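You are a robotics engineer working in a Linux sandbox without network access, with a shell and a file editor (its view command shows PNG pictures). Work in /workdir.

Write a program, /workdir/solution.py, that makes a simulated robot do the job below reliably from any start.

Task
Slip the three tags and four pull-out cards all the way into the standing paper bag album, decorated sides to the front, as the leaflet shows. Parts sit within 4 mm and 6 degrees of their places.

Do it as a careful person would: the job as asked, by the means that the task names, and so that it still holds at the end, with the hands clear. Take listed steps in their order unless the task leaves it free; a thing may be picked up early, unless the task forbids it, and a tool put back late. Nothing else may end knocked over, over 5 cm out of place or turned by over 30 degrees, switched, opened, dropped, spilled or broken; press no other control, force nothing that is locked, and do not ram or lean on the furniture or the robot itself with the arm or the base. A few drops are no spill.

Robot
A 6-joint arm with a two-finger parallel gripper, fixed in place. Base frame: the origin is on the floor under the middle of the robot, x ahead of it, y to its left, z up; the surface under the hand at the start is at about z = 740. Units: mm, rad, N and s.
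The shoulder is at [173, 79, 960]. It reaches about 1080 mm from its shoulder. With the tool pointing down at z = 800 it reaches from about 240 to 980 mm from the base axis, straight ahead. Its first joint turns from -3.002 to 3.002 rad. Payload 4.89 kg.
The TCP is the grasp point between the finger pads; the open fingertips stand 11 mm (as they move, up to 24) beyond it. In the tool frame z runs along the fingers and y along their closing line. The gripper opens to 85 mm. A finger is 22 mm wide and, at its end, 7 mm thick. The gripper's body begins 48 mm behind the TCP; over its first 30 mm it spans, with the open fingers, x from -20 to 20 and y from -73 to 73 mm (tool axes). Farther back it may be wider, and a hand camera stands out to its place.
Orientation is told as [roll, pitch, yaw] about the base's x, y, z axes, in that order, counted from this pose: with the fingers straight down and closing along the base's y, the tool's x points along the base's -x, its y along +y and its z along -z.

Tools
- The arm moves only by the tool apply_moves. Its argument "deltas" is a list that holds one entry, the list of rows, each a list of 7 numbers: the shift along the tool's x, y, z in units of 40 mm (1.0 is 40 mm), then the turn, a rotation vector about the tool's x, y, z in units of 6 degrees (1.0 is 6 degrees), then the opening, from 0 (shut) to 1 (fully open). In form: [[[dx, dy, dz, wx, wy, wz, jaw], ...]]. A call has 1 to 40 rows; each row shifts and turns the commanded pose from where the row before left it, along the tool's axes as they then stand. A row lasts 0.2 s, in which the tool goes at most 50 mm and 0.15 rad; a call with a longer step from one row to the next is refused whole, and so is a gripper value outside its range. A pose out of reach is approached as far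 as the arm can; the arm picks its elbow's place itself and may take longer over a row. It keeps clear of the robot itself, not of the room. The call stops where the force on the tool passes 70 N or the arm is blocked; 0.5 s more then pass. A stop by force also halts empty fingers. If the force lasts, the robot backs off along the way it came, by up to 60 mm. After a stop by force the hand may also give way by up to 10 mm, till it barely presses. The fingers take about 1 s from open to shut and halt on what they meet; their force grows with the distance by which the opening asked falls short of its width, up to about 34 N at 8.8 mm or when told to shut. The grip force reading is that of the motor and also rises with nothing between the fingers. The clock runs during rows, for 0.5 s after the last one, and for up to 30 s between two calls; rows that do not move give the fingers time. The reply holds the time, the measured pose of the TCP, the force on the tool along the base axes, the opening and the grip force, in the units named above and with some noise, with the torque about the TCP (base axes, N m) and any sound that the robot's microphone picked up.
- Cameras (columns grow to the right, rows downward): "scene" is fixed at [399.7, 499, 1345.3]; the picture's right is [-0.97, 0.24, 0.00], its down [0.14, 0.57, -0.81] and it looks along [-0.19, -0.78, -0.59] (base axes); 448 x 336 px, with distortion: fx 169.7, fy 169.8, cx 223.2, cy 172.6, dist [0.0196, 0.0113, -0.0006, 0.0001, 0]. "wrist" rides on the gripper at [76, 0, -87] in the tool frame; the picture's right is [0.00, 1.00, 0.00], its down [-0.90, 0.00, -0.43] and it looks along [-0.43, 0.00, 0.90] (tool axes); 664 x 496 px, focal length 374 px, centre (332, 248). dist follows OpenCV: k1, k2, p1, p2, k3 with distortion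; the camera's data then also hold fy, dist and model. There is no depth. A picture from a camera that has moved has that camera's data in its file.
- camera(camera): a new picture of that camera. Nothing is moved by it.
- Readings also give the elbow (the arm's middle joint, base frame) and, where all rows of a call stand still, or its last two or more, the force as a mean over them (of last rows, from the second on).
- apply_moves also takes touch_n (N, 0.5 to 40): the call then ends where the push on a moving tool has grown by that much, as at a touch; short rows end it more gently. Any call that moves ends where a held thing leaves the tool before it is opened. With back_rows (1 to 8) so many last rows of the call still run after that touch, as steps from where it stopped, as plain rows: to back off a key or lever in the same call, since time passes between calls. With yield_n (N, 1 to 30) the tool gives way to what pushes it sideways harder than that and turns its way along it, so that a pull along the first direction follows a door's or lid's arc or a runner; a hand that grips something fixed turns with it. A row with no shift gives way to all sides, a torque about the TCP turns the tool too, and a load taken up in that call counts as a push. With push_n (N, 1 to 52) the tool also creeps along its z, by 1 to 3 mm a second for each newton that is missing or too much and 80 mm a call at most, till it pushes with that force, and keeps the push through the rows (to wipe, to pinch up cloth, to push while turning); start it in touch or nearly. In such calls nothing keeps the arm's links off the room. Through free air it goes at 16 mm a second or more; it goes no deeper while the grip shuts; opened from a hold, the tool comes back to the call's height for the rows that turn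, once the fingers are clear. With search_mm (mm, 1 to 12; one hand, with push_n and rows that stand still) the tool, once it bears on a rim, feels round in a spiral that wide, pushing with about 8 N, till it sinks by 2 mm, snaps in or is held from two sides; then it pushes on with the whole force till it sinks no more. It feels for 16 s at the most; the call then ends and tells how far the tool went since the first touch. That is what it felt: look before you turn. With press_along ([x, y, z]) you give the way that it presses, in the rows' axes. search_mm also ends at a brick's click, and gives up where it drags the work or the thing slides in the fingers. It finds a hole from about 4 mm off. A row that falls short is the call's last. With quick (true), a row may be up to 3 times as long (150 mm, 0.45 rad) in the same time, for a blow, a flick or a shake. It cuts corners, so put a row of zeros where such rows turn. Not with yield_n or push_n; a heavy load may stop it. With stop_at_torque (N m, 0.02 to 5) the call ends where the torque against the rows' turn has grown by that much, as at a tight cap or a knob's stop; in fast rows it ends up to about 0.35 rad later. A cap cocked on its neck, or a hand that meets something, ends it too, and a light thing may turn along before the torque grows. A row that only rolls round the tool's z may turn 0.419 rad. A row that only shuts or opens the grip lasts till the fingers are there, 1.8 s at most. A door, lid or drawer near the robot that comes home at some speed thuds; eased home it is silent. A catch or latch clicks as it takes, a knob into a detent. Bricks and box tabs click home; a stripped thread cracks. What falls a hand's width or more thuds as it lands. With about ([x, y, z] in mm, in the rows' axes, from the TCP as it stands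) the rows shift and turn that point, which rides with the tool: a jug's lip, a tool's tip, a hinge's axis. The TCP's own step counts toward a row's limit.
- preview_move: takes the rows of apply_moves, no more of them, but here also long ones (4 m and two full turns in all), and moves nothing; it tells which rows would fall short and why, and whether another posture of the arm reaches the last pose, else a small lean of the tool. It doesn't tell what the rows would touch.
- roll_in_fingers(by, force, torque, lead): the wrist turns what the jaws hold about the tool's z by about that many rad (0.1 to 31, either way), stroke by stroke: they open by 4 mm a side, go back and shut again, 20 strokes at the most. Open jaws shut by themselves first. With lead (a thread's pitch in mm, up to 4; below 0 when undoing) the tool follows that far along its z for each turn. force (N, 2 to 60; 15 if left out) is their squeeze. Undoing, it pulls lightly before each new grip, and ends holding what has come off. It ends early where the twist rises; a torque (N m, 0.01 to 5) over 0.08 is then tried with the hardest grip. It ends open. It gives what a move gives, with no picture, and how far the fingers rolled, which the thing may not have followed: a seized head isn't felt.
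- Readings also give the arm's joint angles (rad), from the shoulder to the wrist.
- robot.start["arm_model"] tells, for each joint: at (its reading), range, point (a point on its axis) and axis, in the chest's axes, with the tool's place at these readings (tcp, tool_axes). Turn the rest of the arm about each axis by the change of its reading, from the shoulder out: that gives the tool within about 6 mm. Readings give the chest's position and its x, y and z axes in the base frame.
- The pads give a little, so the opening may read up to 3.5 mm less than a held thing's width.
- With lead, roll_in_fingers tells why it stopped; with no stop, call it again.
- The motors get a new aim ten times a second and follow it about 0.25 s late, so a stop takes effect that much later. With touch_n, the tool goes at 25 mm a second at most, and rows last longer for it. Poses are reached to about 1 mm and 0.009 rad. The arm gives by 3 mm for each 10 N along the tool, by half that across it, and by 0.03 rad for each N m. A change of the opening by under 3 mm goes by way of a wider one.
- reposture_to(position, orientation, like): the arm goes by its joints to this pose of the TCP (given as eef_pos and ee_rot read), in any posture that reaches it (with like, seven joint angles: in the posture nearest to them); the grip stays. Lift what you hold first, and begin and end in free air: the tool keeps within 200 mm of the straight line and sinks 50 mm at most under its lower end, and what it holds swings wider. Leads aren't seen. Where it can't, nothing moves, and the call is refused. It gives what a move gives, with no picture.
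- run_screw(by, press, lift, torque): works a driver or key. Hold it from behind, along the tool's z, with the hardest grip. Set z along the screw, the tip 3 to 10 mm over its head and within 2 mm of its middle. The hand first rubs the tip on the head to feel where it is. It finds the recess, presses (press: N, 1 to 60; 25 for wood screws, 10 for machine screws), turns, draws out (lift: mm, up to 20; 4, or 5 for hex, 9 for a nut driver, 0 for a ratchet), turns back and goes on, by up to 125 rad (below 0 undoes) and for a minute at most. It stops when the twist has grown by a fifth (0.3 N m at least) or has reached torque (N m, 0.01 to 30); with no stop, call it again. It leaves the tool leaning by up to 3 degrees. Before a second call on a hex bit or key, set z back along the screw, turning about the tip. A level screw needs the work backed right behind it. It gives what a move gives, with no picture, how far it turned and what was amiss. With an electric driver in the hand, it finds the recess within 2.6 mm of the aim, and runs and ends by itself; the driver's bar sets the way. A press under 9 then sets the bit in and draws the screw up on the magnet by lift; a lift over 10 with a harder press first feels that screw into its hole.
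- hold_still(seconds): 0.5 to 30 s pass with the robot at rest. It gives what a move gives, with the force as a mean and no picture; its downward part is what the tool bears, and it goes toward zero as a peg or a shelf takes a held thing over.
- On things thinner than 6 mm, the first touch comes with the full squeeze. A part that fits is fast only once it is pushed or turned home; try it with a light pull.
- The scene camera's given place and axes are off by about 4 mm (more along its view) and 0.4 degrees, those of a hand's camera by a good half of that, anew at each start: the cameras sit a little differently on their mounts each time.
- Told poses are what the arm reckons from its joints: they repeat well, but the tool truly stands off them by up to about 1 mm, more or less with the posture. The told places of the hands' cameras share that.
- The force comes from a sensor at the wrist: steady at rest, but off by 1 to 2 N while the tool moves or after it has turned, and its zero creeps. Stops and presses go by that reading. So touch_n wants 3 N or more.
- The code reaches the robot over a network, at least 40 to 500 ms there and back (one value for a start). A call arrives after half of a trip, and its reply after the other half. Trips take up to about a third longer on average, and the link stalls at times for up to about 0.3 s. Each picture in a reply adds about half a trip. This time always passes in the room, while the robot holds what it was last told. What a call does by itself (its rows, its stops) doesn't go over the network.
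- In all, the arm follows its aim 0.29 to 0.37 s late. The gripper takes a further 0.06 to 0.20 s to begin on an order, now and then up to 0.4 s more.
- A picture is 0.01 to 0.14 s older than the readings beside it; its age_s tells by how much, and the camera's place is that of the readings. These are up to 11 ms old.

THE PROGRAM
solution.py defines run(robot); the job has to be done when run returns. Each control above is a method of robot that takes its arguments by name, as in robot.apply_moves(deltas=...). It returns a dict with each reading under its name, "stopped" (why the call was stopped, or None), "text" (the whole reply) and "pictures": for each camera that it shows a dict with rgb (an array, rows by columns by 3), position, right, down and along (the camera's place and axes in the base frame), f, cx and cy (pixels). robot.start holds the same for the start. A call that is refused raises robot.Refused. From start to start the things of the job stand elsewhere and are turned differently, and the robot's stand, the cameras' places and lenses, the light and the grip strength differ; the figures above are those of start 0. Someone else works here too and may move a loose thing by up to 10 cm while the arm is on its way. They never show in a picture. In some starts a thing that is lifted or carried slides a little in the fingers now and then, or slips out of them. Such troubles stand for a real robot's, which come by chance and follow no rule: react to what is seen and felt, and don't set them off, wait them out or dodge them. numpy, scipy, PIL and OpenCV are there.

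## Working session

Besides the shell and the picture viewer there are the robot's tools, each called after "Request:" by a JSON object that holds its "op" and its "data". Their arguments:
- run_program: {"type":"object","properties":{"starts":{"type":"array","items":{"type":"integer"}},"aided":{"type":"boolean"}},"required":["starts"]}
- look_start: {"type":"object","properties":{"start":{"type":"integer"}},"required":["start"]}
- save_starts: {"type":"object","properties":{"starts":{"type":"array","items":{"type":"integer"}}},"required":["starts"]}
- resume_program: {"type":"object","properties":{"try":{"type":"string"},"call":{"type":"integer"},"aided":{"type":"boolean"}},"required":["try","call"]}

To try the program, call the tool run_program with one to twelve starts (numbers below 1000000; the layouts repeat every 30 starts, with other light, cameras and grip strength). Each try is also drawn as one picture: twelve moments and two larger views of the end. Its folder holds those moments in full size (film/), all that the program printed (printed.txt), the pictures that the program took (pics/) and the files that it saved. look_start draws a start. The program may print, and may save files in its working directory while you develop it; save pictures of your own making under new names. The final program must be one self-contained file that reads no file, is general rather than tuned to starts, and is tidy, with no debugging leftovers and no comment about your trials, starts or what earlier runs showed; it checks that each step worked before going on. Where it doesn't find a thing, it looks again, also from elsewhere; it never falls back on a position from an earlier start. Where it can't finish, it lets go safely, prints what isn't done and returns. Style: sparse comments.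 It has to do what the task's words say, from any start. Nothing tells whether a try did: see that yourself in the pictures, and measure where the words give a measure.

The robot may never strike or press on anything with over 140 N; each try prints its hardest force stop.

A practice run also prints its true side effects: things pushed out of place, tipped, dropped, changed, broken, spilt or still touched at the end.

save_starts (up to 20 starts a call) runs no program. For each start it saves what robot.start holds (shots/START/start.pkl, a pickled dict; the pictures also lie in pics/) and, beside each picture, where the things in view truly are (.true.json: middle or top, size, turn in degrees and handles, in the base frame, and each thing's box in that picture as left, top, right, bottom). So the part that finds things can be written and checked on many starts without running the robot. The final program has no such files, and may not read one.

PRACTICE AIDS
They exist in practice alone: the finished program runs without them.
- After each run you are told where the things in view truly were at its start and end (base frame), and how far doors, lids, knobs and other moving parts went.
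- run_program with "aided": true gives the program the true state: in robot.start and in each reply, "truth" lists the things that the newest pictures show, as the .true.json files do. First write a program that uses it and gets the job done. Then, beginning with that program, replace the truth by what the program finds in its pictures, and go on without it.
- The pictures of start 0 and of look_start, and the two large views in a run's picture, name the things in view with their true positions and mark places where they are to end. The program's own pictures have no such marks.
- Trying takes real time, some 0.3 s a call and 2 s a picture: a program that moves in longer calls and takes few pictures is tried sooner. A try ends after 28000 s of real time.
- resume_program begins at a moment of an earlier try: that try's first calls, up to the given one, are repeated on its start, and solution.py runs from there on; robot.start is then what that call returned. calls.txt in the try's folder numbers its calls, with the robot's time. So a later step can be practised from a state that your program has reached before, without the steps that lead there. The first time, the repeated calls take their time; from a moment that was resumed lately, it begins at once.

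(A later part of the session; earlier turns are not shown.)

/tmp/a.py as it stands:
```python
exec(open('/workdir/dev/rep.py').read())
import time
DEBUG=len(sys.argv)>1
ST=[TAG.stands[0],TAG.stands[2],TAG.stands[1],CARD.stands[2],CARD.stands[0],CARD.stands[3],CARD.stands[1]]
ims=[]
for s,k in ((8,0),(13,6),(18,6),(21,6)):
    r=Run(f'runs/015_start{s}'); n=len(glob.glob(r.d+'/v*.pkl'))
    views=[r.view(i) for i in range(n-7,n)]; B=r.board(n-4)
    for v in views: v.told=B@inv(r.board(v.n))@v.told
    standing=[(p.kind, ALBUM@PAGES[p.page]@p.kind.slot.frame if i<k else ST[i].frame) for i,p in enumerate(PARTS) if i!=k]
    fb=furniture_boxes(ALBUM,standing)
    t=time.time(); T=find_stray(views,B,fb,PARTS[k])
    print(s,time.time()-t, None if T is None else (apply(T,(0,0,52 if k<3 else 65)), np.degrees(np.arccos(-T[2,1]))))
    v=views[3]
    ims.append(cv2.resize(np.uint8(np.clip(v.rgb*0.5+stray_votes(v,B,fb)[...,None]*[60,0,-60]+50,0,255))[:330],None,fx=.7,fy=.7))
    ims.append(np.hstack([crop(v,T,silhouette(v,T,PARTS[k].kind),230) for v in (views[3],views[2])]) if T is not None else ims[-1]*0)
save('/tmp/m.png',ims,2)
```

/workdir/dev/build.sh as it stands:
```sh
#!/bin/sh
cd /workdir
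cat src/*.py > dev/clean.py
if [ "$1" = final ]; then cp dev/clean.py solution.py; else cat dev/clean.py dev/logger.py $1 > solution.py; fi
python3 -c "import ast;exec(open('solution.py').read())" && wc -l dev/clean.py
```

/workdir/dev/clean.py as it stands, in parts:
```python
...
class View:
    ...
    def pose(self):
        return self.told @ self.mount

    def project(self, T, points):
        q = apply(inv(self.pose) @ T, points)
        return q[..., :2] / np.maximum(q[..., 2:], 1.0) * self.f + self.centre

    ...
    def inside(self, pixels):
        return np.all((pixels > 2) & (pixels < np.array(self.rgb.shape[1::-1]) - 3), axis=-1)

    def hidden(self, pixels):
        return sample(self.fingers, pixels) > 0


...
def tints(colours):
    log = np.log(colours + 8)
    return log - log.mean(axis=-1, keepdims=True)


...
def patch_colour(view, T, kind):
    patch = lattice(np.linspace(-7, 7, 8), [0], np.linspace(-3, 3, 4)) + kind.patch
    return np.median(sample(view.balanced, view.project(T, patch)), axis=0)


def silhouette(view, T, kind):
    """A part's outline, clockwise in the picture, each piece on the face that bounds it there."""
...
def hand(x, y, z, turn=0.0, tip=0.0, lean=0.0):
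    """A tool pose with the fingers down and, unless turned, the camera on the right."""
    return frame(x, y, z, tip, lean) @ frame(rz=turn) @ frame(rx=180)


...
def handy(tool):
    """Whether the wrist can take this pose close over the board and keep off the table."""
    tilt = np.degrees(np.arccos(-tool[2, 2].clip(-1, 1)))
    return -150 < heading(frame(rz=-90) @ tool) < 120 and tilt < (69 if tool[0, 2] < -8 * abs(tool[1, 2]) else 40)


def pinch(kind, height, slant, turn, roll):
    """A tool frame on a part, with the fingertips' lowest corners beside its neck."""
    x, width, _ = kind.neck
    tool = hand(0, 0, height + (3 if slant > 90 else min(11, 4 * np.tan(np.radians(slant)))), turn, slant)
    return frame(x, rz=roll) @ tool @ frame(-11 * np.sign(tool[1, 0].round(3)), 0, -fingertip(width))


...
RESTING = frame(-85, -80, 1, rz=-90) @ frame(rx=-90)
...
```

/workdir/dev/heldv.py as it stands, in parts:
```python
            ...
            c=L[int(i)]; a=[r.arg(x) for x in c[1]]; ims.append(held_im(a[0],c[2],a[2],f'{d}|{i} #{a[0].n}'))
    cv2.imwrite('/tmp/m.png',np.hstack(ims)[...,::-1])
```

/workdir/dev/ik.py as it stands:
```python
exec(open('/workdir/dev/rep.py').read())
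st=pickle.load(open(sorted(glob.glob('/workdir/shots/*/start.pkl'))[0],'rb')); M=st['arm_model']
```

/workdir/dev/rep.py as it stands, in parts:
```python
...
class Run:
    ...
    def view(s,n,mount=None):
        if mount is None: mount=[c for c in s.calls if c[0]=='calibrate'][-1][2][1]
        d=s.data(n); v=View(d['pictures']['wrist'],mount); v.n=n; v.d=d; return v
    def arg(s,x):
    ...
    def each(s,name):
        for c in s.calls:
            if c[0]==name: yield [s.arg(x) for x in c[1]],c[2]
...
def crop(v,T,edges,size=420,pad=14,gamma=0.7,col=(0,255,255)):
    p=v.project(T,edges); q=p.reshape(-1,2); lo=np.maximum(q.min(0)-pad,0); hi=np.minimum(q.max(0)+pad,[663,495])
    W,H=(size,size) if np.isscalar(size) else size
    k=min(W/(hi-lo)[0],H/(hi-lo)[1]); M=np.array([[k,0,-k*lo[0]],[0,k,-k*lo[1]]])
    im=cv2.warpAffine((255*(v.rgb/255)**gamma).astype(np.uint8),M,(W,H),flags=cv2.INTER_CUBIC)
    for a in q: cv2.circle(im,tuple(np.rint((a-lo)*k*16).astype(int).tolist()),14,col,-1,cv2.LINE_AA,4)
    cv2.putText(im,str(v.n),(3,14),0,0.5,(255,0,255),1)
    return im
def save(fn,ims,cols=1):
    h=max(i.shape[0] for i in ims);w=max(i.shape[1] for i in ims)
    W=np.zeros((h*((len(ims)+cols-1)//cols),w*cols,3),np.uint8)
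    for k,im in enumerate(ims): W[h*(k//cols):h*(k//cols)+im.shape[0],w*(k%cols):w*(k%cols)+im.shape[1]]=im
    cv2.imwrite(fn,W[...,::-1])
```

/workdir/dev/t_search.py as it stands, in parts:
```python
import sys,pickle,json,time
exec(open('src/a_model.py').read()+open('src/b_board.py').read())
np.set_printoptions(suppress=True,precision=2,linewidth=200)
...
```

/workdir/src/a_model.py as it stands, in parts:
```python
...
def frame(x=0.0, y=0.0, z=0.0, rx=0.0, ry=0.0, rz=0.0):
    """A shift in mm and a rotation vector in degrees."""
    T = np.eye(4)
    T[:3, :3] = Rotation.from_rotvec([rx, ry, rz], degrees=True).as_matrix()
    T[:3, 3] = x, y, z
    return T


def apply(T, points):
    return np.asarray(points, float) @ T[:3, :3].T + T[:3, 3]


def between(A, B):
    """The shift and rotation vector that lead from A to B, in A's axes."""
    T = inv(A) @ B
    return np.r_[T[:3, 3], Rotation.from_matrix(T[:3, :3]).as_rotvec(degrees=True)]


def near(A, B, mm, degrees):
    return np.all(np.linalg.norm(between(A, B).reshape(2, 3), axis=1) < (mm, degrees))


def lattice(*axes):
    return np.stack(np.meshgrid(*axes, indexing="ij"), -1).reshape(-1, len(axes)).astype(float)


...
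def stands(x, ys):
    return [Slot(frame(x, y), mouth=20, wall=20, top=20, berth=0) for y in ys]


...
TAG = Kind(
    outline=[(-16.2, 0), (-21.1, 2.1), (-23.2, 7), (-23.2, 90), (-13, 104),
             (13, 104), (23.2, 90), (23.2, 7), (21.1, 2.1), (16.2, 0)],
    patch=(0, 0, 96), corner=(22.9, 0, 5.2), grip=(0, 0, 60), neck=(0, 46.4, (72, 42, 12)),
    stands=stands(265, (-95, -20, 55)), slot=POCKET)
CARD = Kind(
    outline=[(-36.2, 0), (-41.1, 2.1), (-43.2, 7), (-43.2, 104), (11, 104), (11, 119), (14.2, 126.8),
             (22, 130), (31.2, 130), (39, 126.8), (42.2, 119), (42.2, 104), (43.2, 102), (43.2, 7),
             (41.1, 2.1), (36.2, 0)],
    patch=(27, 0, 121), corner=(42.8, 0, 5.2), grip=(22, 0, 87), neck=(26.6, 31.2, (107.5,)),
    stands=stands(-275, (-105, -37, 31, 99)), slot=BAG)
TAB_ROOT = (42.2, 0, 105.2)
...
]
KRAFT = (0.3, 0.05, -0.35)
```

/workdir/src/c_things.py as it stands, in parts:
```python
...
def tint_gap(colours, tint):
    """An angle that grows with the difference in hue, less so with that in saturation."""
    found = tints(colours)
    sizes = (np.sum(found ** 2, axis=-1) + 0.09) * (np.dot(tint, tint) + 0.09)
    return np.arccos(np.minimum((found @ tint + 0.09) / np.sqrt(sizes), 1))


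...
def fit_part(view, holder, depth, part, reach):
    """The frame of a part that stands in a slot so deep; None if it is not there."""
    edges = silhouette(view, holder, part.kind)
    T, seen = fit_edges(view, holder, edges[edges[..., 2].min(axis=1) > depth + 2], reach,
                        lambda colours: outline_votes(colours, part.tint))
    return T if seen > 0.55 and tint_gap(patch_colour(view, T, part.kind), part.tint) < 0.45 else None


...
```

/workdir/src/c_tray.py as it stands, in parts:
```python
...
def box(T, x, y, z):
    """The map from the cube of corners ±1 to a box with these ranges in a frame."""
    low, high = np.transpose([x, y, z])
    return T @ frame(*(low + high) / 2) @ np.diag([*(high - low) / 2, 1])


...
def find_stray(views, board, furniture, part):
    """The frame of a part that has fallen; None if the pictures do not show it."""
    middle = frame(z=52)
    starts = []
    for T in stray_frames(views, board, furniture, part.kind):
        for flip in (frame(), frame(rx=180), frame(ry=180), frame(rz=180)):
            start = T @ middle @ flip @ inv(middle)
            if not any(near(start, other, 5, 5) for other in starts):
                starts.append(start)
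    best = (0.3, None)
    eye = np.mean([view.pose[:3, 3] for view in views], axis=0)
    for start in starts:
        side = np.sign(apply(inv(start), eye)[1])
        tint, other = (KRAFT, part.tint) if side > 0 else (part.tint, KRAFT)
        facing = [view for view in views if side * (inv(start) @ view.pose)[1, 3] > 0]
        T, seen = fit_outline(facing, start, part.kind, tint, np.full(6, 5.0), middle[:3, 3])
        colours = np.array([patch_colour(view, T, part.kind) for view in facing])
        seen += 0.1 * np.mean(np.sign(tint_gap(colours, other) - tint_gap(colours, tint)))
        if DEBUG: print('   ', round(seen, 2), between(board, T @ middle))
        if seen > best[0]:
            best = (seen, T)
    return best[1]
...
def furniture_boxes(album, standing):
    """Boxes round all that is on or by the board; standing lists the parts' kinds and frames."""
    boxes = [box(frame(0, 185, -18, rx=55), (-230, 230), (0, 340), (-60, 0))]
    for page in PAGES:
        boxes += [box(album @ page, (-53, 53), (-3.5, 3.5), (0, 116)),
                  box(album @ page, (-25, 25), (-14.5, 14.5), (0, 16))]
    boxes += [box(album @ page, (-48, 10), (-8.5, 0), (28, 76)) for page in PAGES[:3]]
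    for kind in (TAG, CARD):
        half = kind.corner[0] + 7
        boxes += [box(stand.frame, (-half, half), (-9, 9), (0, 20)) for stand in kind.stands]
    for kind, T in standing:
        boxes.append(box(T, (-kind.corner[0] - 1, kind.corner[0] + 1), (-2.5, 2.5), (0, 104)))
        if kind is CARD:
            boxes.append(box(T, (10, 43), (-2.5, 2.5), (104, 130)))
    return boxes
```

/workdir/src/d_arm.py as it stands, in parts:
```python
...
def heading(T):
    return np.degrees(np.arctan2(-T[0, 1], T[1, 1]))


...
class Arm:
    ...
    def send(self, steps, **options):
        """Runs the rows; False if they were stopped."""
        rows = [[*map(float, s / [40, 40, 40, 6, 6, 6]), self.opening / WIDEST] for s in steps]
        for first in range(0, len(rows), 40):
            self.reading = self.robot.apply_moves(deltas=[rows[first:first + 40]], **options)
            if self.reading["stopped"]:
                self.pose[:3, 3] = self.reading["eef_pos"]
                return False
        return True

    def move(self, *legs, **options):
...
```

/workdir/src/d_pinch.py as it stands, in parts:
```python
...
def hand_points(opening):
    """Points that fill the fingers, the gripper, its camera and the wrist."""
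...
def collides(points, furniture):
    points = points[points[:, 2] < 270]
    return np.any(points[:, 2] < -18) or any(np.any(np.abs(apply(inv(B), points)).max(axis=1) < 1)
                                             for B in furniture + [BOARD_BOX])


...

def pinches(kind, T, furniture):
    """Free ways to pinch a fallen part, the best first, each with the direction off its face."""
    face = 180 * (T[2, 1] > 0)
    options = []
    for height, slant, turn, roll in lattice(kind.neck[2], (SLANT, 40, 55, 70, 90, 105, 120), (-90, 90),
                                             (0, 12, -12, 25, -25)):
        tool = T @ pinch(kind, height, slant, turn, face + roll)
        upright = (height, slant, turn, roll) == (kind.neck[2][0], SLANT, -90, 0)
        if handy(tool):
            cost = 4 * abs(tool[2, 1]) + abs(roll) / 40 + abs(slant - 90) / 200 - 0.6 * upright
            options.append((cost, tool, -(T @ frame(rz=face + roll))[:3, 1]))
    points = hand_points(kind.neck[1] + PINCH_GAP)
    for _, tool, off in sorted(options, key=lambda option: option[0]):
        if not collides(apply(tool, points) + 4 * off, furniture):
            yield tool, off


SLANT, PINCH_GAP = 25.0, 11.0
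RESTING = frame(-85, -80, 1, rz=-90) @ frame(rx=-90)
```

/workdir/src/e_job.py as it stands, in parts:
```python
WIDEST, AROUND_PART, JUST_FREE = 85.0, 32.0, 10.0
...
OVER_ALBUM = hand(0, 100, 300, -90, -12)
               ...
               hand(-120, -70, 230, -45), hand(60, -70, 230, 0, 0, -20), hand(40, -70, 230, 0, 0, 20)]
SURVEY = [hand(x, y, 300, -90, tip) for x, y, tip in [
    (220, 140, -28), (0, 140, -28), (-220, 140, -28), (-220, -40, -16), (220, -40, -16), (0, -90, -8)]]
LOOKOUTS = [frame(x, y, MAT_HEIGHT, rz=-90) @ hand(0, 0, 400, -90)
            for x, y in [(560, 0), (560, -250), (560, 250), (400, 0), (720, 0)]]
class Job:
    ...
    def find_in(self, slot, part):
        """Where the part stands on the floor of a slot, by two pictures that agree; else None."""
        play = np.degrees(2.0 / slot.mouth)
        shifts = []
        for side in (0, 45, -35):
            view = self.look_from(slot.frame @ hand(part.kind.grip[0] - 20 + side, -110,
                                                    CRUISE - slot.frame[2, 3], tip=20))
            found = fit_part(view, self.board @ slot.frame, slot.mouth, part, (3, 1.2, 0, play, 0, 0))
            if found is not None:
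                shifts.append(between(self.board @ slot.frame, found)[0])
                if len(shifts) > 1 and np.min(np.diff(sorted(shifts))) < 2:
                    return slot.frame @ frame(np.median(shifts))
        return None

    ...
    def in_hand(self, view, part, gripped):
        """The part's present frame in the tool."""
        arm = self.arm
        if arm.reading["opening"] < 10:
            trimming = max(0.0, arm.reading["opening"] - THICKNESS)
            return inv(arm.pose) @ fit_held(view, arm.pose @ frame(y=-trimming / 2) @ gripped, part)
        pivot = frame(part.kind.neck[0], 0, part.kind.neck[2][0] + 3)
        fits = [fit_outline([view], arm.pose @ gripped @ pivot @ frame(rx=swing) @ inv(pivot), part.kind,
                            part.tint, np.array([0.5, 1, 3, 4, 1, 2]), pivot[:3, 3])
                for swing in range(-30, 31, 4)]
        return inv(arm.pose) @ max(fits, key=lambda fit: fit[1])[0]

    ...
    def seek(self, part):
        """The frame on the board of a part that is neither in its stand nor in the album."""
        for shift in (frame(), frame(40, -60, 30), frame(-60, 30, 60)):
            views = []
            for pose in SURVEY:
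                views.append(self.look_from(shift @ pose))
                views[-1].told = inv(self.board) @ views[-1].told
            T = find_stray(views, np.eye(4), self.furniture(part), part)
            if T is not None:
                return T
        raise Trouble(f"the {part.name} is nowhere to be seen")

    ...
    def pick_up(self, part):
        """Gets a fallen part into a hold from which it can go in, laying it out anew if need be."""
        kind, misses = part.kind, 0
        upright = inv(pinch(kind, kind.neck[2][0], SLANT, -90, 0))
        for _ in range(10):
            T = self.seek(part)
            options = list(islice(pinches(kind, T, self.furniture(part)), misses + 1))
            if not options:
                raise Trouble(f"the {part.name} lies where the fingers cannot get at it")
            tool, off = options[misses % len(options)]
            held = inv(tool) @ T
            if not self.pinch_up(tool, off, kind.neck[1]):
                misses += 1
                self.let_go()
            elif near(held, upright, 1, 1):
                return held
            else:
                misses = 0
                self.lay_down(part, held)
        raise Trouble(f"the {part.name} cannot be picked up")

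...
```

```bash
cd /workdir && for s in 0 1 2; do grep move runs/016_start$s/log.txt | tail -2 | head -1 | cut -c1-260; done
cat >> dev/ik.py <<'E'
def fk(q):
    T=np.eye(4); pts=[]
    for a,p,ax,qi in zip(M['at'],M['point'],M['axis'],q):
        pts.append(apply(T,p)); T=T@frame(*p)@frame(0,0,0,*np.degrees(qi-a)*np.array(ax))@inv(frame(*p))
    E=frame(*M['tcp']); E[:3,:3]=np.array(M['tool_axes']).T
    return frame(z=960)@T@E, np.array(pts)+(0,0,960)
def ik(G):
    q0=np.array([np.arctan2(G[1,3],G[0,3]-60)-.2,0.3,0,1.4,1.5,1.57,0]); q0[6]=q0[0]-np.radians(heading(G))
    r=least_squares(lambda q:between(fk(q)[0],G)*[1,1,1,5,5,5],q0,max_nfev=60)
    return r.x,np.linalg.norm(r.fun)
BOARDS=[frame(x,y,758,rz=-90) for x in (630,730) for y in (-170,30)]
def report(name,P):
    o=[]
    for B in BOARDS:
        q,e=ik(B@P); o.append('el%.2f q6 %.1f q7 %.1f w%.0f%s'%(q[3],q[5],q[6],fk(q)[1][4,2]-758,'' if e<1 else ' FAIL%.0f'%e))
    print(name,' | '.join(o))
E
cat dev/ik.py > /tmp/a.py; cat >> /tmp/a.py <<'E'
for a in [(220,140,300,-90,-28),(0,100,300,-90,-12),(200,100,280,-90,-12),(200,100,260,-90,-5),(220,-40,300,-90,-16),(200,120,280,0,0),(120,120,280,0,0,-20)]: report(a,hand(*a))
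for k in (TAG,CARD):
    P=RESTING@frame(z=-k.neck[2][0])@pinch(k,k.neck[2][0],25,-90,0); print(between(np.eye(4),P),handy(P)); report('rest',P)
import json
print(sorted({tuple(t['centre'][:2]) for f in glob.glob('runs/01[0145]*/v001.pkl') for t in pickle.load(open(f,'rb'))['truth'] if 'board' in t['name']}))
E
python3 /tmp/a.py
```

```text
  73.0 #18 move 17 {} [751.0, -287.6, 1053.6] F [-3.4, -0.2, 0.4] T [0.03, -0.39, -0.03] open 85.0 ['out of reach, approached as far as the arm can: row 16 (row 16: joint '] 
  87.1 #18 move 17 {} [749.7, -290.6, 1052.9] F [-0.8, -0.9, -0.1] T [0.14, -0.11, -0.11] open 85.1 ['out of reach, approached as far as the arm can: row 16 (row 16: joint '] 
  73.8 #18 move 17 {} [767.1, -336.4, 1045.6] F [-2.6, -5.8, 4.0] T [0.85, -0.57, -0.31] open 85.2 ['out of reach, approached as far as the arm can: row 14 (row 14: joint '] 
(220, 140, 300, -90, -28) el-0.00 q6 1.8 q7 -0.6 w537 FAIL50 | el-0.00 q6 1.7 q7 -0.3 w556 FAIL7 | el-0.00 q6 1.8 q7 -0.6 w515 FAIL114 | el-0.00 q6 1.7 q7 -0.3 w535 FAIL75
(0, 100, 300, -90, -12) el0.97 q6 1.7 q7 -0.4 w556 | el1.05 q6 1.6 q7 -0.1 w557 | el0.25 q6 1.6 q7 -0.4 w556 | el0.46 q6 1.6 q7 -0.1 w557
(200, 100, 280, -90, -12) el0.65 q6 1.7 q7 -0.6 w534 | el1.02 q6 1.7 q7 -0.4 w536 | el-0.00 q6 1.7 q7 -0.6 w521 FAIL30 | el0.39 q6 1.6 q7 -0.4 w536
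(200, 100, 260, -90, -5) el0.88 q6 1.6 q7 -0.7 w508 | el1.21 q6 1.6 q7 -0.4 w509 | el-0.00 q6 1.6 q7 -0.6 w507 FAIL4 | el0.73 q6 1.6 q7 -0.4 w509
(220, -40, 300, -90, -16) el1.10 q6 1.8 q7 -0.7 w553 | el1.40 q6 1.7 q7 -0.5 w557 | el0.65 q6 1.7 q7 -0.7 w555 | el1.04 q6 1.7 q7 -0.4 w558
(200, 120, 280, 0, 0) el0.85 q6 1.6 q7 -2.2 w522 | el1.18 q6 1.6 q7 -2.0 w522 | el-0.00 q6 1.6 q7 -2.2 w518 FAIL7 | el0.70 q6 1.6 q7 -1.9 w522
(120, 120, 280, 0, 0, -20) el1.20 q6 1.9 q7 -2.1 w491 | el1.30 q6 1.9 q7 -1.8 w500 | el0.72 q6 1.9 q7 -2.0 w493 | el0.87 q6 1.9 q7 -1.8 w501
[ -68.29  -80.     20.06    0.   -115.     -0.  ] True
rest el1.78 q6 0.9 q7 0.4 w206 | el2.07 q6 0.7 q7 0.6 w195 | el-1.50 q6 0.8 q7 0.5 w203 | el1.79 q6 0.6 q7 0.7 w189
[ -66.57 -106.6    20.86    0.   -115.     -0.  ] True
rest el1.84 q6 0.9 q7 0.4 w208 | el2.14 q6 0.7 q7 0.6 w197 | el1.57 q6 0.8 q7 0.4 w205 | el1.86 q6 0.6 q7 0.7 w191
[(630.0, -170.0), (630.0, -120.0), (630.0, -70.0), (630.0, 30.0), (680.0, -120.0), (680.0, -70.0), (730.0, -120.0), (730.0, 30.0)]
```

```bash
cd /workdir && python3 - <<'E'
s=open('src/e_job.py').read()
old=s[s.index('SURVEY ='):s.index('LOOKOUTS =')]
s=s.replace(old,'''SURVEY = [hand(220, -40, 300, -90, -16), hand(150, 95, 260, -180), OVER_ALBUM, hand(-170, 95, 270),
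          hand(-220, -40, 300, -90, -16), hand(0, -90, 300, -90, -8)]
''')
open('src/e_job.py','w').write(s)
E
dev/build.sh dev/drop.py; sed -i 's/for y in (-170,30)\]/for y in ((-170 if x==630 else -120),30)]/' dev/ik.py; cat dev/ik.py > /tmp/a.py; cat >> /tmp/a.py <<'E'
for P in SURVEY: report('',P)
E
python3 /tmp/a.py
```

```text
1070 dev/clean.py
 el1.10 q6 1.8 q7 -0.7 w553 | el1.40 q6 1.7 q7 -0.5 w557 | el0.79 q6 1.7 q7 -0.6 w555 | el1.04 q6 1.7 q7 -0.4 w558
 el1.11 q6 1.6 q7 0.9 w502 | el1.35 q6 1.6 q7 1.2 w502 | el0.74 q6 1.6 q7 1.1 w502 | el0.95 q6 1.6 q7 1.2 w502
 el0.97 q6 1.7 q7 -0.4 w556 | el1.05 q6 1.6 q7 -0.1 w557 | el0.37 q6 1.6 q7 -0.3 w557 | el0.46 q6 1.6 q7 -0.1 w557
 el1.37 q6 1.6 q7 -1.8 w512 | el1.27 q6 1.6 q7 -1.5 w512 | el0.96 q6 1.6 q7 -1.7 w512 | el0.84 q6 1.6 q7 -1.5 w512
 el1.48 q6 1.6 q7 -0.1 w560 | el1.32 q6 1.5 q7 0.2 w560 | el1.11 q6 1.6 q7 -0.0 w560 | el0.95 q6 1.5 q7 0.2 w560
 el1.67 q6 1.6 q7 -0.6 w552 | el1.73 q6 1.6 q7 -0.2 w553 | el1.42 q6 1.6 q7 -0.4 w553 | el1.45 q6 1.6 q7 -0.2 w553
```

Request:
{"op": "run_program", "data": {"starts": [0,1,2], "aided": true}}

```text
start 0: the program ran to its end; ended at 409 s after 180 calls; force stops 0; side effects: none; picture: runs/017_start0/film.png
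truly, at the start (base frame, mm): floral pull-out middle [661.0, 205.0, 823.0], turned -90.0 degrees; fern pull-out middle [525.0, 205.0, 823.0], turned -90.0 degrees; dotted pull-out middle [729.0, 205.0, 823.0], turned -90.0 degrees; striped pull-out middle [593.0, 205.0, 823.0], turned -90.0 degrees; lace bookmark middle [533.0, -335.0, 810.0], turned -90.0 degrees; daisy bookmark middle [684.0, -335.0, 810.0], turned -90.0 degrees; button bookmark middle [609.0, -335.0, 810.0], turned -90.0 degrees
truly, at the end (base frame, mm): floral pull-out middle [661.0, 205.0, 823.0], turned -90.0 degrees; fern pull-out middle [525.0, 205.0, 823.0], turned -90.0 degrees; dotted pull-out middle [729.0, 205.0, 823.0], turned -90.0 degrees; striped pull-out middle [593.0, 205.0, 823.0], turned -90.0 degrees; lace bookmark middle [574.0, -110.0, 760.0], turned -146.0 degrees; daisy bookmark middle [685.0, -335.0, 810.0], turned -90.0 degrees; button bookmark middle [609.0, -336.0, 810.0], turned -90.0 degrees; zigzag bag album middle [683.0, -70.0, 816.0], turned -90.0 degrees; pocket project board middle [630.0, -70.0, 759.0], turned -90.0 degrees; album pocket leaflet middle [920.0, -72.0, 873.0], turned -91.0 degrees
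Stopped: the arm did not get where it was sent. Not in the album: lace tag, daisy tag, button tag, floral card, fern card, dotted card, striped card.

start 1: the program ran to its end; ended at 858 s after 346 calls; force stops 0; side effects: none; picture: runs/017_start1/film.png
truly, at the start (base frame, mm): floral pull-out middle [661.0, 205.0, 823.0], turned -90.0 degrees; fern pull-out middle [525.0, 205.0, 823.0], turned -90.0 degrees; dotted pull-out middle [729.0, 205.0, 823.0], turned -90.0 degrees; striped pull-out middle [593.0, 205.0, 823.0], turned -90.0 degrees; lace bookmark middle [533.0, -335.0, 810.0], turned -90.0 degrees; daisy bookmark middle [683.0, -335.0, 810.0], turned -90.0 degrees; button bookmark middle [609.0, -335.0, 810.0], turned -90.0 degrees; zigzag bag album middle [683.0, -70.0, 816.0], turned -90.0 degrees; cloth middle [624.0, 433.0, 746.0], its own corners [[486.0, 535.0, 743.0], [485.0, 328.0, 745.0], [775.0, 353.0, 741.0], [762.0, 491.0, 741.0]], 59% lying open; pocket project board middle [630.0, -70.0, 759.0], turned -90.0 degrees
truly, at the end (base frame, mm): floral pull-out middle [661.0, 205.0, 823.0], turned -90.0 degrees; fern pull-out middle [525.0, 205.0, 823.0], turned -90.0 degrees; dotted pull-out middle [729.0, 205.0, 823.0], turned -90.0 degrees; striped pull-out middle [593.0, 205.0, 823.0], turned -90.0 degrees; lace bookmark middle [673.0, 94.0, 842.0], turned -72.0 degrees; daisy bookmark middle [595.0, -110.0, 760.0], turned -93.0 degrees; button bookmark middle [609.0, -335.0, 810.0], turned -90.0 degrees; zigzag bag album middle [683.0, -70.0, 816.0], turned -90.0 degrees; pocket project board middle [630.0, -70.0, 759.0], turned -90.0 degrees; album pocket leaflet middle [910.0, -96.0, 873.0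], turned -91.0 degrees
Stopped: the daisy tag cannot be picked up. Not in the album: daisy tag, button tag, floral card, fern card, dotted card, striped card.

start 2: the program ran to its end; ended at 752 s after 325 calls; force stops 0; side effects: none; picture: runs/017_start2/film.png
truly, at the start (base frame, mm): floral pull-out middle [711.0, 155.0, 823.0], turned -90.0 degrees; fern pull-out middle [575.0, 155.0, 823.0], turned -90.0 degrees; dotted pull-out middle [779.0, 155.0, 823.0], turned -90.0 degrees; striped pull-out middle [643.0, 155.0, 823.0], turned -90.0 degrees; lace bookmark middle [583.0, -385.0, 810.0], turned -90.0 degrees; daisy bookmark middle [734.0, -385.0, 810.0], turned -90.0 degrees; button bookmark middle [659.0, -385.0, 810.0], turned -90.0 degrees; zigzag bag album middle [733.0, -120.0, 816.0], turned -90.0 degrees; pocket project board middle [680.0, -120.0, 759.0], turned -90.0 degrees
truly, at the end (base frame, mm): floral pull-out middle [711.0, 155.0, 823.0], turned -90.0 degrees; fern pull-out middle [575.0, 155.0, 823.0], turned -90.0 degrees; dotted pull-out middle [779.0, 155.0, 823.0], turned -90.0 degrees; striped pull-out middle [643.0, 155.0, 823.0], turned -90.0 degrees; lace bookmark middle [722.0, 45.0, 842.0], turned -72.0 degrees; daisy bookmark middle [737.0, -51.0, 865.0], turned 72.0 degrees; cloth middle [674.0, 383.0, 746.0], its own corners [[536.0, 486.0, 743.0], [535.0, 278.0, 745.0], [825.0, 303.0, 741.0], [811.0, 442.0, 741.0]], 59% lying open; zigzag bag album middle [733.0, -120.0, 816.0], turned -90.0 degrees
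Stopped: the arm did not get where it was sent. Not in the album: daisy tag, button tag, floral card, fern card, dotted card, striped card.
```

```bash
cd /workdir && python3 dev/summ.py 'runs/017_*'
```

```text
runs/017_start0 
  lace: ok DROP(247,-93) no #24[225,-42 up t39 a94] MISS #31[218,-41 up t28 a92] MISS #38[207,-42 up t2 a89] MISS #45[191,-40 up t2 a83] MISS #52[173,-36 up t2 a78] MISS #59[157,-31 up t2 a72] SLIP27 MISS #66[143,-24 up t2 a67] got lay SLIP60
runs/017_start1 
  lace: ok DROP(-91,-80) no #24[-92,-140 DOWN t1 a-90] got lay #31[-104,-81 DOWN t2 a0] got lay T71 #38[-98,-81 up t2 a-1] got e2 ok 
  dais: ok DROP(150,-80) no #60[149,-30 up t3 a90] MISS #67[147,-30 up t3 a90] MISS #74[146,-30 up t3 a90] MISS #81[144,-36 up t3 a96] MISS #88[128,-37 up t3 a96] MISS #95[110,-39 up t2 a94] MISS #102[93,-37 up t2 a88] MISS #109[80,-38 up t2 a89] MISS #116[67,-36 up t2 a86] MISS #123[58,-38 up t2 a88] MISS
runs/017_start2 
  lace: ok DROP(177,-81) no #24[177,-126 DOWN t1 a-90] got lay #31[-104,-79 DOWN t2 a0] got lay T68 #38[-99,-80 up t2 a-1] got e2 ok 
  dais: ok DROP(118,-80) no #60[116,-102 up t1 a-91] got lay #67[-105,-80 up t2 a1] got e1 no no #85[-426,20 DOWN t48 a89] MISS #92[-428,2 DOWN t29 a91] MISS #99[-422,39 DOWN t67 a-69] MISS #106[-435,46 DOWN t24 a-59] MISS #113[-416,3 DOWN t45 a-82] MISS #120[-425,25 DOWN t47 a-77]
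```

```bash
cd /workdir && for n in 24 38 60 81; do awk "/#$n >> pinch_up/,/<< pinch_up/" runs/017_start1/log.txt | grep -E 'move|look off' | cut -c1-250 | tail -n +3; echo; done; cat > /tmp/a.py <<'E'
exec(open('/workdir/dev/rep.py').read())
ims=[]
for d,ns in (('runs/017_start1',(24,38,60)),('runs/017_start2',(60,67))):
    r=Run(d)
    for c in r.calls:
        if c[0]=='find_stray' and c[1][0][-1][1] in ns:
            views,B,fb,part=[r.arg(x) for x in c[1]]; T=c[2]
            ims.append(crop(views[-1],T,silhouette(views[-1],T,part.kind)[::3],250,gamma=1))
            print(part.name,[tints(patch_colour(v,T,part.kind)) for v in views[2:]])
r=Run('runs/017_start2'); 
big=[cv2.resize(np.uint8(v.rgb),None,fx=.94,fy=.94) for (v,p,T),res in r.each('in_hand')]
save('/tmp/m.png',[np.hstack(ims)[:, :1248],np.hstack(big[:2])[:250],np.hstack(big[:2])[250:]])
E
python3 /tmp/a.py
```

```text
 122.1 #24 move 1 {'touch_n': 5} [457.6, 23.4, 794.9] F [-0.2, 0.1, 0.1] T [-0.01, -0.03, 0.0] open 57.2 [] 
 122.1 #25 look off [ 1.35  2.83 -0.55  0.03  0.12  0.15]
 126.8 #25 move 17 {'touch_n': 3} [459.1, 20.3, 779.4] F [0.4, 0.3, 0.2] T [-0.04, 0.06, -0.01] open 57.2 [] 
 129.1 #25 move 2 {} [458.7, 20.4, 780.0] F [-0.2, 0.5, 3.1] T [0.03, 0.03, -0.01] open 46.8 [] 
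 131.1 #25 move 5 {} [458.8, 20.3, 792.0] F [0.4, 0.0, -0.4] T [0.0, 0.07, -0.03] open 46.8 [] 

 258.0 #38 move 1 {'touch_n': 5} [546.3, -8.6, 789.6] F [0.1, 0.0, 0.2] T [-0.03, 0.02, 0.01] open 58.0 [] 
 258.0 #39 look off [-0.38 -0.53  1.51 -0.2  -0.31  0.22]
 262.0 #39 move 15 {'touch_n': 3} [546.9, -9.1, 777.8] F [-0.1, 0.5, 0.9] T [-0.02, 0.01, -0.03] open 58.0 ['stopped in row 14: the force on the tool changed by as much as was ask'] 
 263.9 #39 move 2 {} [546.9, -9.3, 778.5] F [-2.2, 0.0, 4.5] T [-0.05, 0.02, 0.04] open 44.5 [] 
 265.8 #39 move 5 {} [547.1, -9.5, 789.8] F [0.1, 0.6, -0.7] T [0.06, -0.01, -0.02] open 44.5 [] 

 388.6 #60 move 1 {'touch_n': 5} [600.5, -220.6, 793.3] F [-0.1, 0.2, 0.0] T [-0.03, -0.01, 0.0] open 57.2 [] 
 388.6 #61 look off [-0.84  2.16 -0.09 -0.18 -0.03  0.05]
 393.1 #61 move 16 {'touch_n': 3} [599.3, -221.3, 780.2] F [0.3, 0.1, 1.1] T [0.0, 0.02, 0.0] open 57.2 ['stopped in row 16: the force on the tool changed by as much as was ask'] 
 395.3 #61 move 2 {} [600.6, -223.4, 785.3] F [-1.1, -4.4, 11.4] T [-0.04, -0.02, -0.04] open 0.0 [] 

 538.6 #81 move 1 {'touch_n': 5} [590.7, -215.8, 795.5] F [-0.3, 0.3, -0.2] T [-0.04, -0.04, -0.02] open 58.0 [] 
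 538.6 #82 look off [ 0.38  1.31 -0.22  0.01 -0.17  0.31]
 543.1 #82 move 16 {'touch_n': 3} [591.7, -216.0, 781.6] F [0.2, 0.7, 2.5] T [-0.09, 0.04, -0.01] open 58.0 [] 
 546.2 #82 move 2 {} [591.8, -219.1, 785.5] F [-0.2, -4.7, 12.3] T [-0.09, 0.05, 0.02] open 0.0 [] 

lace tag [array([0., 0., 0.], dtype=float32), array([0., 0., 0.], dtype=float32), array([ 0.37,  0.12, -0.5 ], dtype=float32), array([ 0.36,  0.12, -0.49], dtype=float32)]
lace tag [array([-0.03, -0.  ,  0.03], dtype=float32), array([-0.01, -0.01,  0.02], dtype=float32), array([ 0.02, -0.01, -0.01], dtype=float32), array([ 0.  , -0.01,  0.  ], dtype=float32)]
daisy tag [array([ 0.38,  0.22, -0.6 ], dtype=float32), array([0., 0., 0.], dtype=float32), array([0., 0., 0.], dtype=float32), array([ 0.38,  0.22, -0.6 ], dtype=float32)]
daisy tag [array([0., 0., 0.], dtype=float32), array([0., 0., 0.], dtype=float32), array([ 0.36,  0.12, -0.48], dtype=float32), array([ 0.41,  0.12, -0.52], dtype=float32)]
daisy tag [array([ 0.38,  0.11, -0.49], dtype=float32), array([ 0.37,  0.12, -0.49], dtype=float32), array([ 0.39,  0.12, -0.5 ], dtype=float32), array([ 0.37,  0.12, -0.5 ], dtype=float32)]
```

View /tmp/m.png

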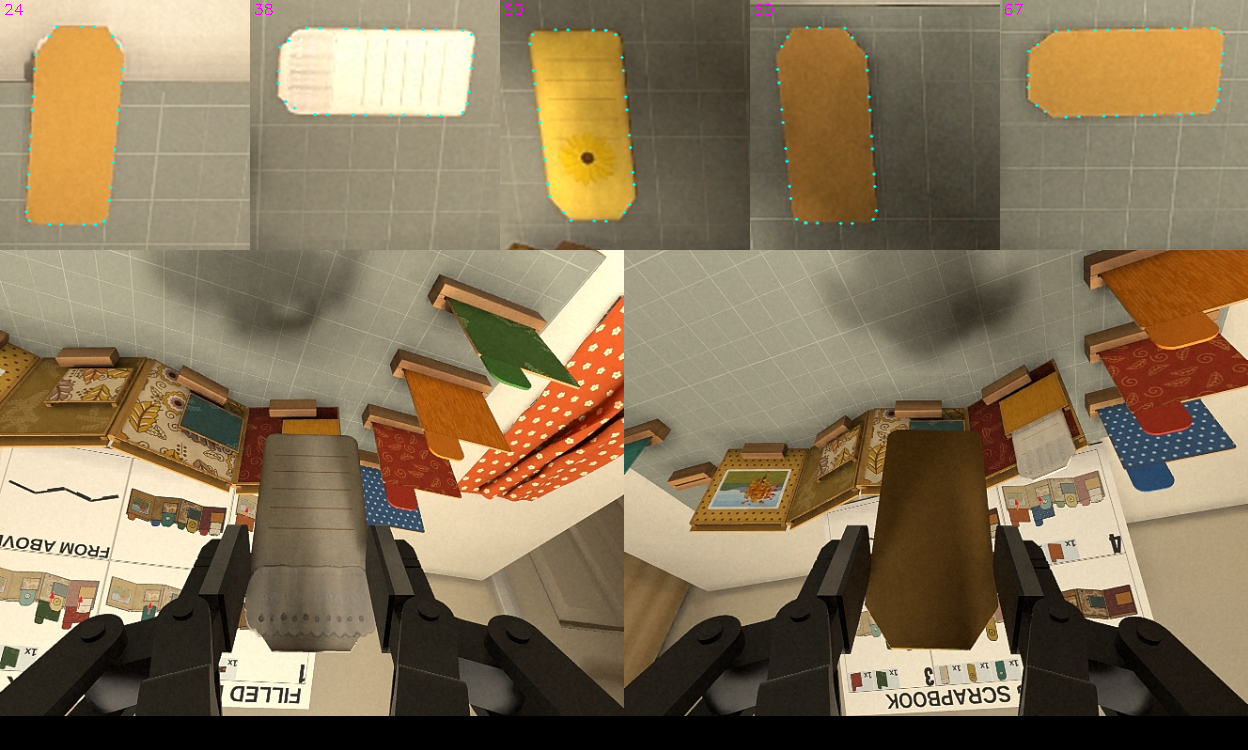

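```bash
cd /workdir && cat > /tmp/a.py <<'E'
exec(open('/workdir/dev/rep.py').read())
hue=lambda t:(t[1]-t[2])/(t[0]-t[2])
o=[]
for d in sorted(glob.glob('runs/01[145]_*')):
    try:
        r=Run(d)
        ms=[c for c in r.calls if c[0]=='calibrate'][-1]; B=ms[2][0]
        a=[];b=[]
        for n in range(1,10):
            v=r.view(n); e=(inv(B)@v.pose)[:3,3]
            for st,k,lst,sg in ((TAG.stands[2],TAG,a,-1),(TAG.stands[0],TAG,b,1),(CARD.stands[0],CARD,b,1),(TAG.stands[1],TAG,b,1)):
                p=apply(st.frame,k.patch); s=e-p
                px=v.project(B,p[None])
                if sg*s[1]>0.18*np.linalg.norm(s) and v.inside(px+8)[0] and v.inside(px-8)[0] and not v.hidden(px)[0]: lst.append(tints(patch_colour(v,B@st.frame,k)))
        a=np.median(a,0) if a else None; b=np.median(b,0) if b else None
        o.append(' '.join('%.2f/%.2f'%(hue(t),np.linalg.norm(t)) if t is not None else '-' for t in (a,b)))
    except Exception as e: pass
print(' | '.join(o))
E
python3 /tmp/a.py
```

```text
0.86/0.76 - | 0.86/0.77 - | 0.84/0.78 - | 0.85/0.77 - | 0.85/0.77 - | 0.85/0.76 - | 0.83/0.78 - | 0.84/0.79 - | 0.86/0.77 - | 0.82/0.76 - | 0.84/0.78 - | 0.84/0.75 - | 0.86/0.77 - | 0.85/0.78 - | 0.84/0.78 - | 0.82/0.76 - | 0.85/0.78 - | 0.84/0.77 - | 0.83/0.78 - | 0.85/0.79 - | 0.85/0.77 - | 0.85/0.78 - | 0.85/0.77 - | 0.84/0.75 - | 0.85/0.74 - | 0.86/0.76 - | 0.85/0.78 - | 0.84/0.78 - | 0.82/0.76 - | 0.86/0.78 - | 0.84/0.75 -
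```

```bash
cd /workdir && cat > dev/ed.py <<'E'
def sub(f,*pairs):
    f='/workdir/src/'+f; s=open(f).read()
    for a,b in zip(pairs[::2],pairs[1::2]):
        assert s.count(a)==1,(s.count(a),a); s=s.replace(a,b)
    open(f,'w').write(s)
def span(f,a,b,new):
    f='/workdir/src/'+f; s=open(f).read(); i=s.index(a); j=s.index(b,i+1) if b else len(s)
    open(f,'w').write(s[:i]+new+s[j:])
E
python3 - <<'E'
exec(open('dev/ed.py').read())
sub('a_model.py','KRAFT = (0.3, 0.05, -0.35)','KRAFT = (0.37, 0.12, -0.49)')
span('d_pinch.py','def pinches','SLANT, PINCH','''def pinches(kind, T, furniture):
    """Free ways to pinch a fallen part, the best first.

    Each is the tool's pose, the direction off the face and whether the part can go in from that hold.
    """
    face = 180 * (T[2, 1] > 0)
    level = np.clip(-np.degrees(np.arctan(T[2, 0] / T[2, 1])), -25, 25)
    options = []
    for height, slant, turn, roll in lattice(kind.neck[2], (SLANT, 40, 55, 70, 90, 105, 120), (-90, 90),
                                             (level, 0) if abs(level) > 6 else [level]):
        tool = T @ pinch(kind, height, slant, turn, face + roll)
        hangs = (height, slant, turn) == (kind.neck[2][0], SLANT, -90) and abs(roll) <= 6
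        if handy(tool):
            cost = 4 * abs(tool[2, 1]) + abs(roll) / 40 + abs(slant - 90) / 200 - 0.6 * hangs
            options.append((cost, tool, -(T @ frame(rz=face + roll))[:3, 1], hangs and not face))
    points = hand_points(kind.neck[1] + PINCH_GAP)
    for _, tool, off, ready in sorted(options, key=lambda option: option[0]):
        if not collides(apply(tool, points) + 4 * off, furniture):
            yield tool, off, ready


''')
sub('e_job.py',"        upright = inv(pinch(kind, kind.neck[2][0], SLANT, -90, 0))\n","","tool, off = options","tool, off, ready = options","near(held, upright, 1, 1)","ready")
sub('d_arm.py','''                self.pose[:3, 3] = self.reading["eef_pos"]
''','''                self.pose[:3, 3] = self.reading["eef_pos"]
                if "left the tool" in self.reading["stopped"]:
                    self.opening = WIDEST / 2
''')
sub('c_tray.py','''(0, 340), (-60, 0))]''','''(0, 340), (-60, 0)),
             box(frame(), (-650, -390), (-180, 180), (-18, -8))]''',"best = (0.3, None)","best = (0.45, None)",
'''        colours = np.array([patch_colour(view, T, part.kind) for view in facing])
        seen += 0.1 * np.mean(np.sign(tint_gap(colours, other) - tint_gap(colours, tint)))
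''','''        colours = np.array([patch_colour(view, T @ frame(z=-z), part.kind) for view in facing for z in (0, 55, 85)])
        gaps = tint_gap(colours, tint), tint_gap(colours, other)
        seen += 0.2 * np.tanh(np.sum(np.sign(gaps[1] - gaps[0]) * (np.minimum(*gaps) < 0.3)) / 4) - 0.2
''')
sub('c_things.py','''    return T if seen > 0.55 and tint_gap(patch_colour(view, T, part.kind), part.tint) < 0.45 else None''',
'''    colour = patch_colour(view, T, part.kind)
    return T if seen > 0.55 and tint_gap(colour, part.tint) < min(0.45, tint_gap(colour, KRAFT)) else None''')
E
dev/build.sh dev/drop.py
cat > /tmp/a.py <<'E'
exec(open('/workdir/dev/rep.py').read())
for nm in ('daisy','striped'):
  o=[]
  for d in sorted(glob.glob('runs/015_*')):
    r=Run(d)
    for c in r.calls:
        if c[0]=='fit_part' and nm in c[1][3][1] and c[2] is not None:
            v=r.arg(c[1][0]); p=r.arg(c[1][3]); col=patch_colour(v,c[2],p.kind); o.append('%.2f/%.2f'%(tint_gap(col,p.tint),tint_gap(col,KRAFT)))
  print(nm,*o)
r=Run('runs/015_start10'); ims=[]
for (v,T,part),res in list(r.each('fit_held'))[3:5]:
    t=[t for t in v.d['truth'] if part.name.split()[0] in t['name']]
    print(t, apply(res,(0,0,65)),apply(T,(0,0,65)))
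    k=3; im=cv2.resize((255*(v.rgb/255)**0.7).astype(np.uint8)[60:480,300:364],None,fx=k,fy=k,interpolation=cv2.INTER_CUBIC)
    for TT,col,dx in ((T,(0,255,0),-14),(res,(0,255,255),14)):
        for p in v.project(TT,[CARD.corner,TAB_ROOT,(42.2,0,119),(31,0,130)]): cv2.circle(im,(int((p[0]-299.5)*k+dx),int((p[1]-59.5)*k)),2,col,-1)
    ims.append(np.rot90(im))
r=Run('runs/015_start0')
for (v,T,part),res in list(r.each('fit_held'))[3:4]:
    k=3; im=cv2.resize((255*(v.rgb/255)**0.7).astype(np.uint8)[60:480,300:364],None,fx=k,fy=k,interpolation=cv2.INTER_CUBIC)
    for TT,col,dx in ((T,(0,255,0),-14),(res,(0,255,255),14)):
        for p in v.project(TT,[CARD.corner,TAB_ROOT,(42.2,0,119),(31,0,130)]): cv2.circle(im,(int((p[0]-299.5)*k+dx),int((p[1]-59.5)*k)),2,col,-1)
    ims.append(np.rot90(im))
save('/tmp/m.png',ims)
E
python3 /tmp/a.py; grep stopped runs/015_start10/log.txt | cut -c1-130
```

```text
1078 dev/clean.py
daisy 0.01/0.14 0.02/0.14 0.02/0.15 0.02/0.15 0.01/0.14 0.01/0.15 0.00/0.15 0.01/0.14 0.01/0.15 0.01/0.15 0.01/0.15 0.01/0.16 0.01/0.15 0.00/0.15 0.00/0.15 0.01/0.15 0.03/0.12 0.02/0.13 0.02/0.13 0.02/0.13 0.01/0.15 0.01/0.15 0.01/0.15 0.01/0.15
striped 0.02/0.21 0.02/0.21 0.02/0.21 0.02/0.21 0.01/0.22 0.01/0.22 0.01/0.22 0.01/0.22 0.01/0.22 0.01/0.22 0.02/0.21 0.04/0.21 0.01/0.22 0.01/0.22 0.01/0.22 0.00/0.22
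[{'name': 'floral pull-out', 'centre': [647.0, 66.0, 977.0], 'size': [87.0, 130.0, 2.0], 'yaw': -72.0, 'tilt': 90, 'foot_top_z': [911.0, 1042.0]}] [647.25  65.59 987.52] [ 646.88   67.84 1001.87]
[{'name': 'floral pull-out', 'centre': [646.0, 66.0, 976.0], 'size': [87.0, 130.0, 2.0], 'yaw': -72.0, 'tilt': 89, 'foot_top_z': [910.0, 1042.0]}] [646.    65.22 986.91] [ 645.63   67.61 1001.33]
 217.3 #51 move 21 {'touch_n': 3} [692.3, 57.3, 1001.2] F [0.4, -0.2, -0.1] T [0.03, 0.02, 0.0] open 1.7 ['stopped in row 9: the f
 228.9 #54 move 20 {'touch_n': 3} [691.9, 57.2, 1001.1] F [0.2, 0.6, 0.5] T [-0.06, -0.04, 0.01] open 1.7 ['stopped in row 8: the 
 240.6 #57 move 20 {'touch_n': 3} [692.8, 56.1, 1000.3] F [-0.2, 0.2, 0.0] T [-0.02, -0.05, -0.01] open 1.7 ['stopped in row 7: th
 252.4 #60 move 21 {'touch_n': 3} [691.9, 58.6, 1001.4] F [0.4, -1.0, 0.6] T [0.15, 0.07, 0.0] open 1.7 ['stopped in row 8: the fo
 264.2 #63 move 20 {'touch_n': 3} [692.3, 56.8, 1001.0] F [0.4, -0.4, 0.3] T [0.09, 0.07, 0.0] open 1.7 ['stopped in row 7: the fo
 275.2 #66 move 20 {'touch_n': 3} [692.8, 54.5, 1006.0] F [0.1, 0.3, 0.6] T [-0.05, -0.01, 0.01] open 1.7 ['stopped in row 4: the 
 286.8 #69 move 20 {'touch_n': 3} [691.9, 57.5, 1003.0] F [-0.5, 0.2, -0.2] T [0.05, -0.1, -0.01] open 1.7 ['stopped in row 6: the
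```

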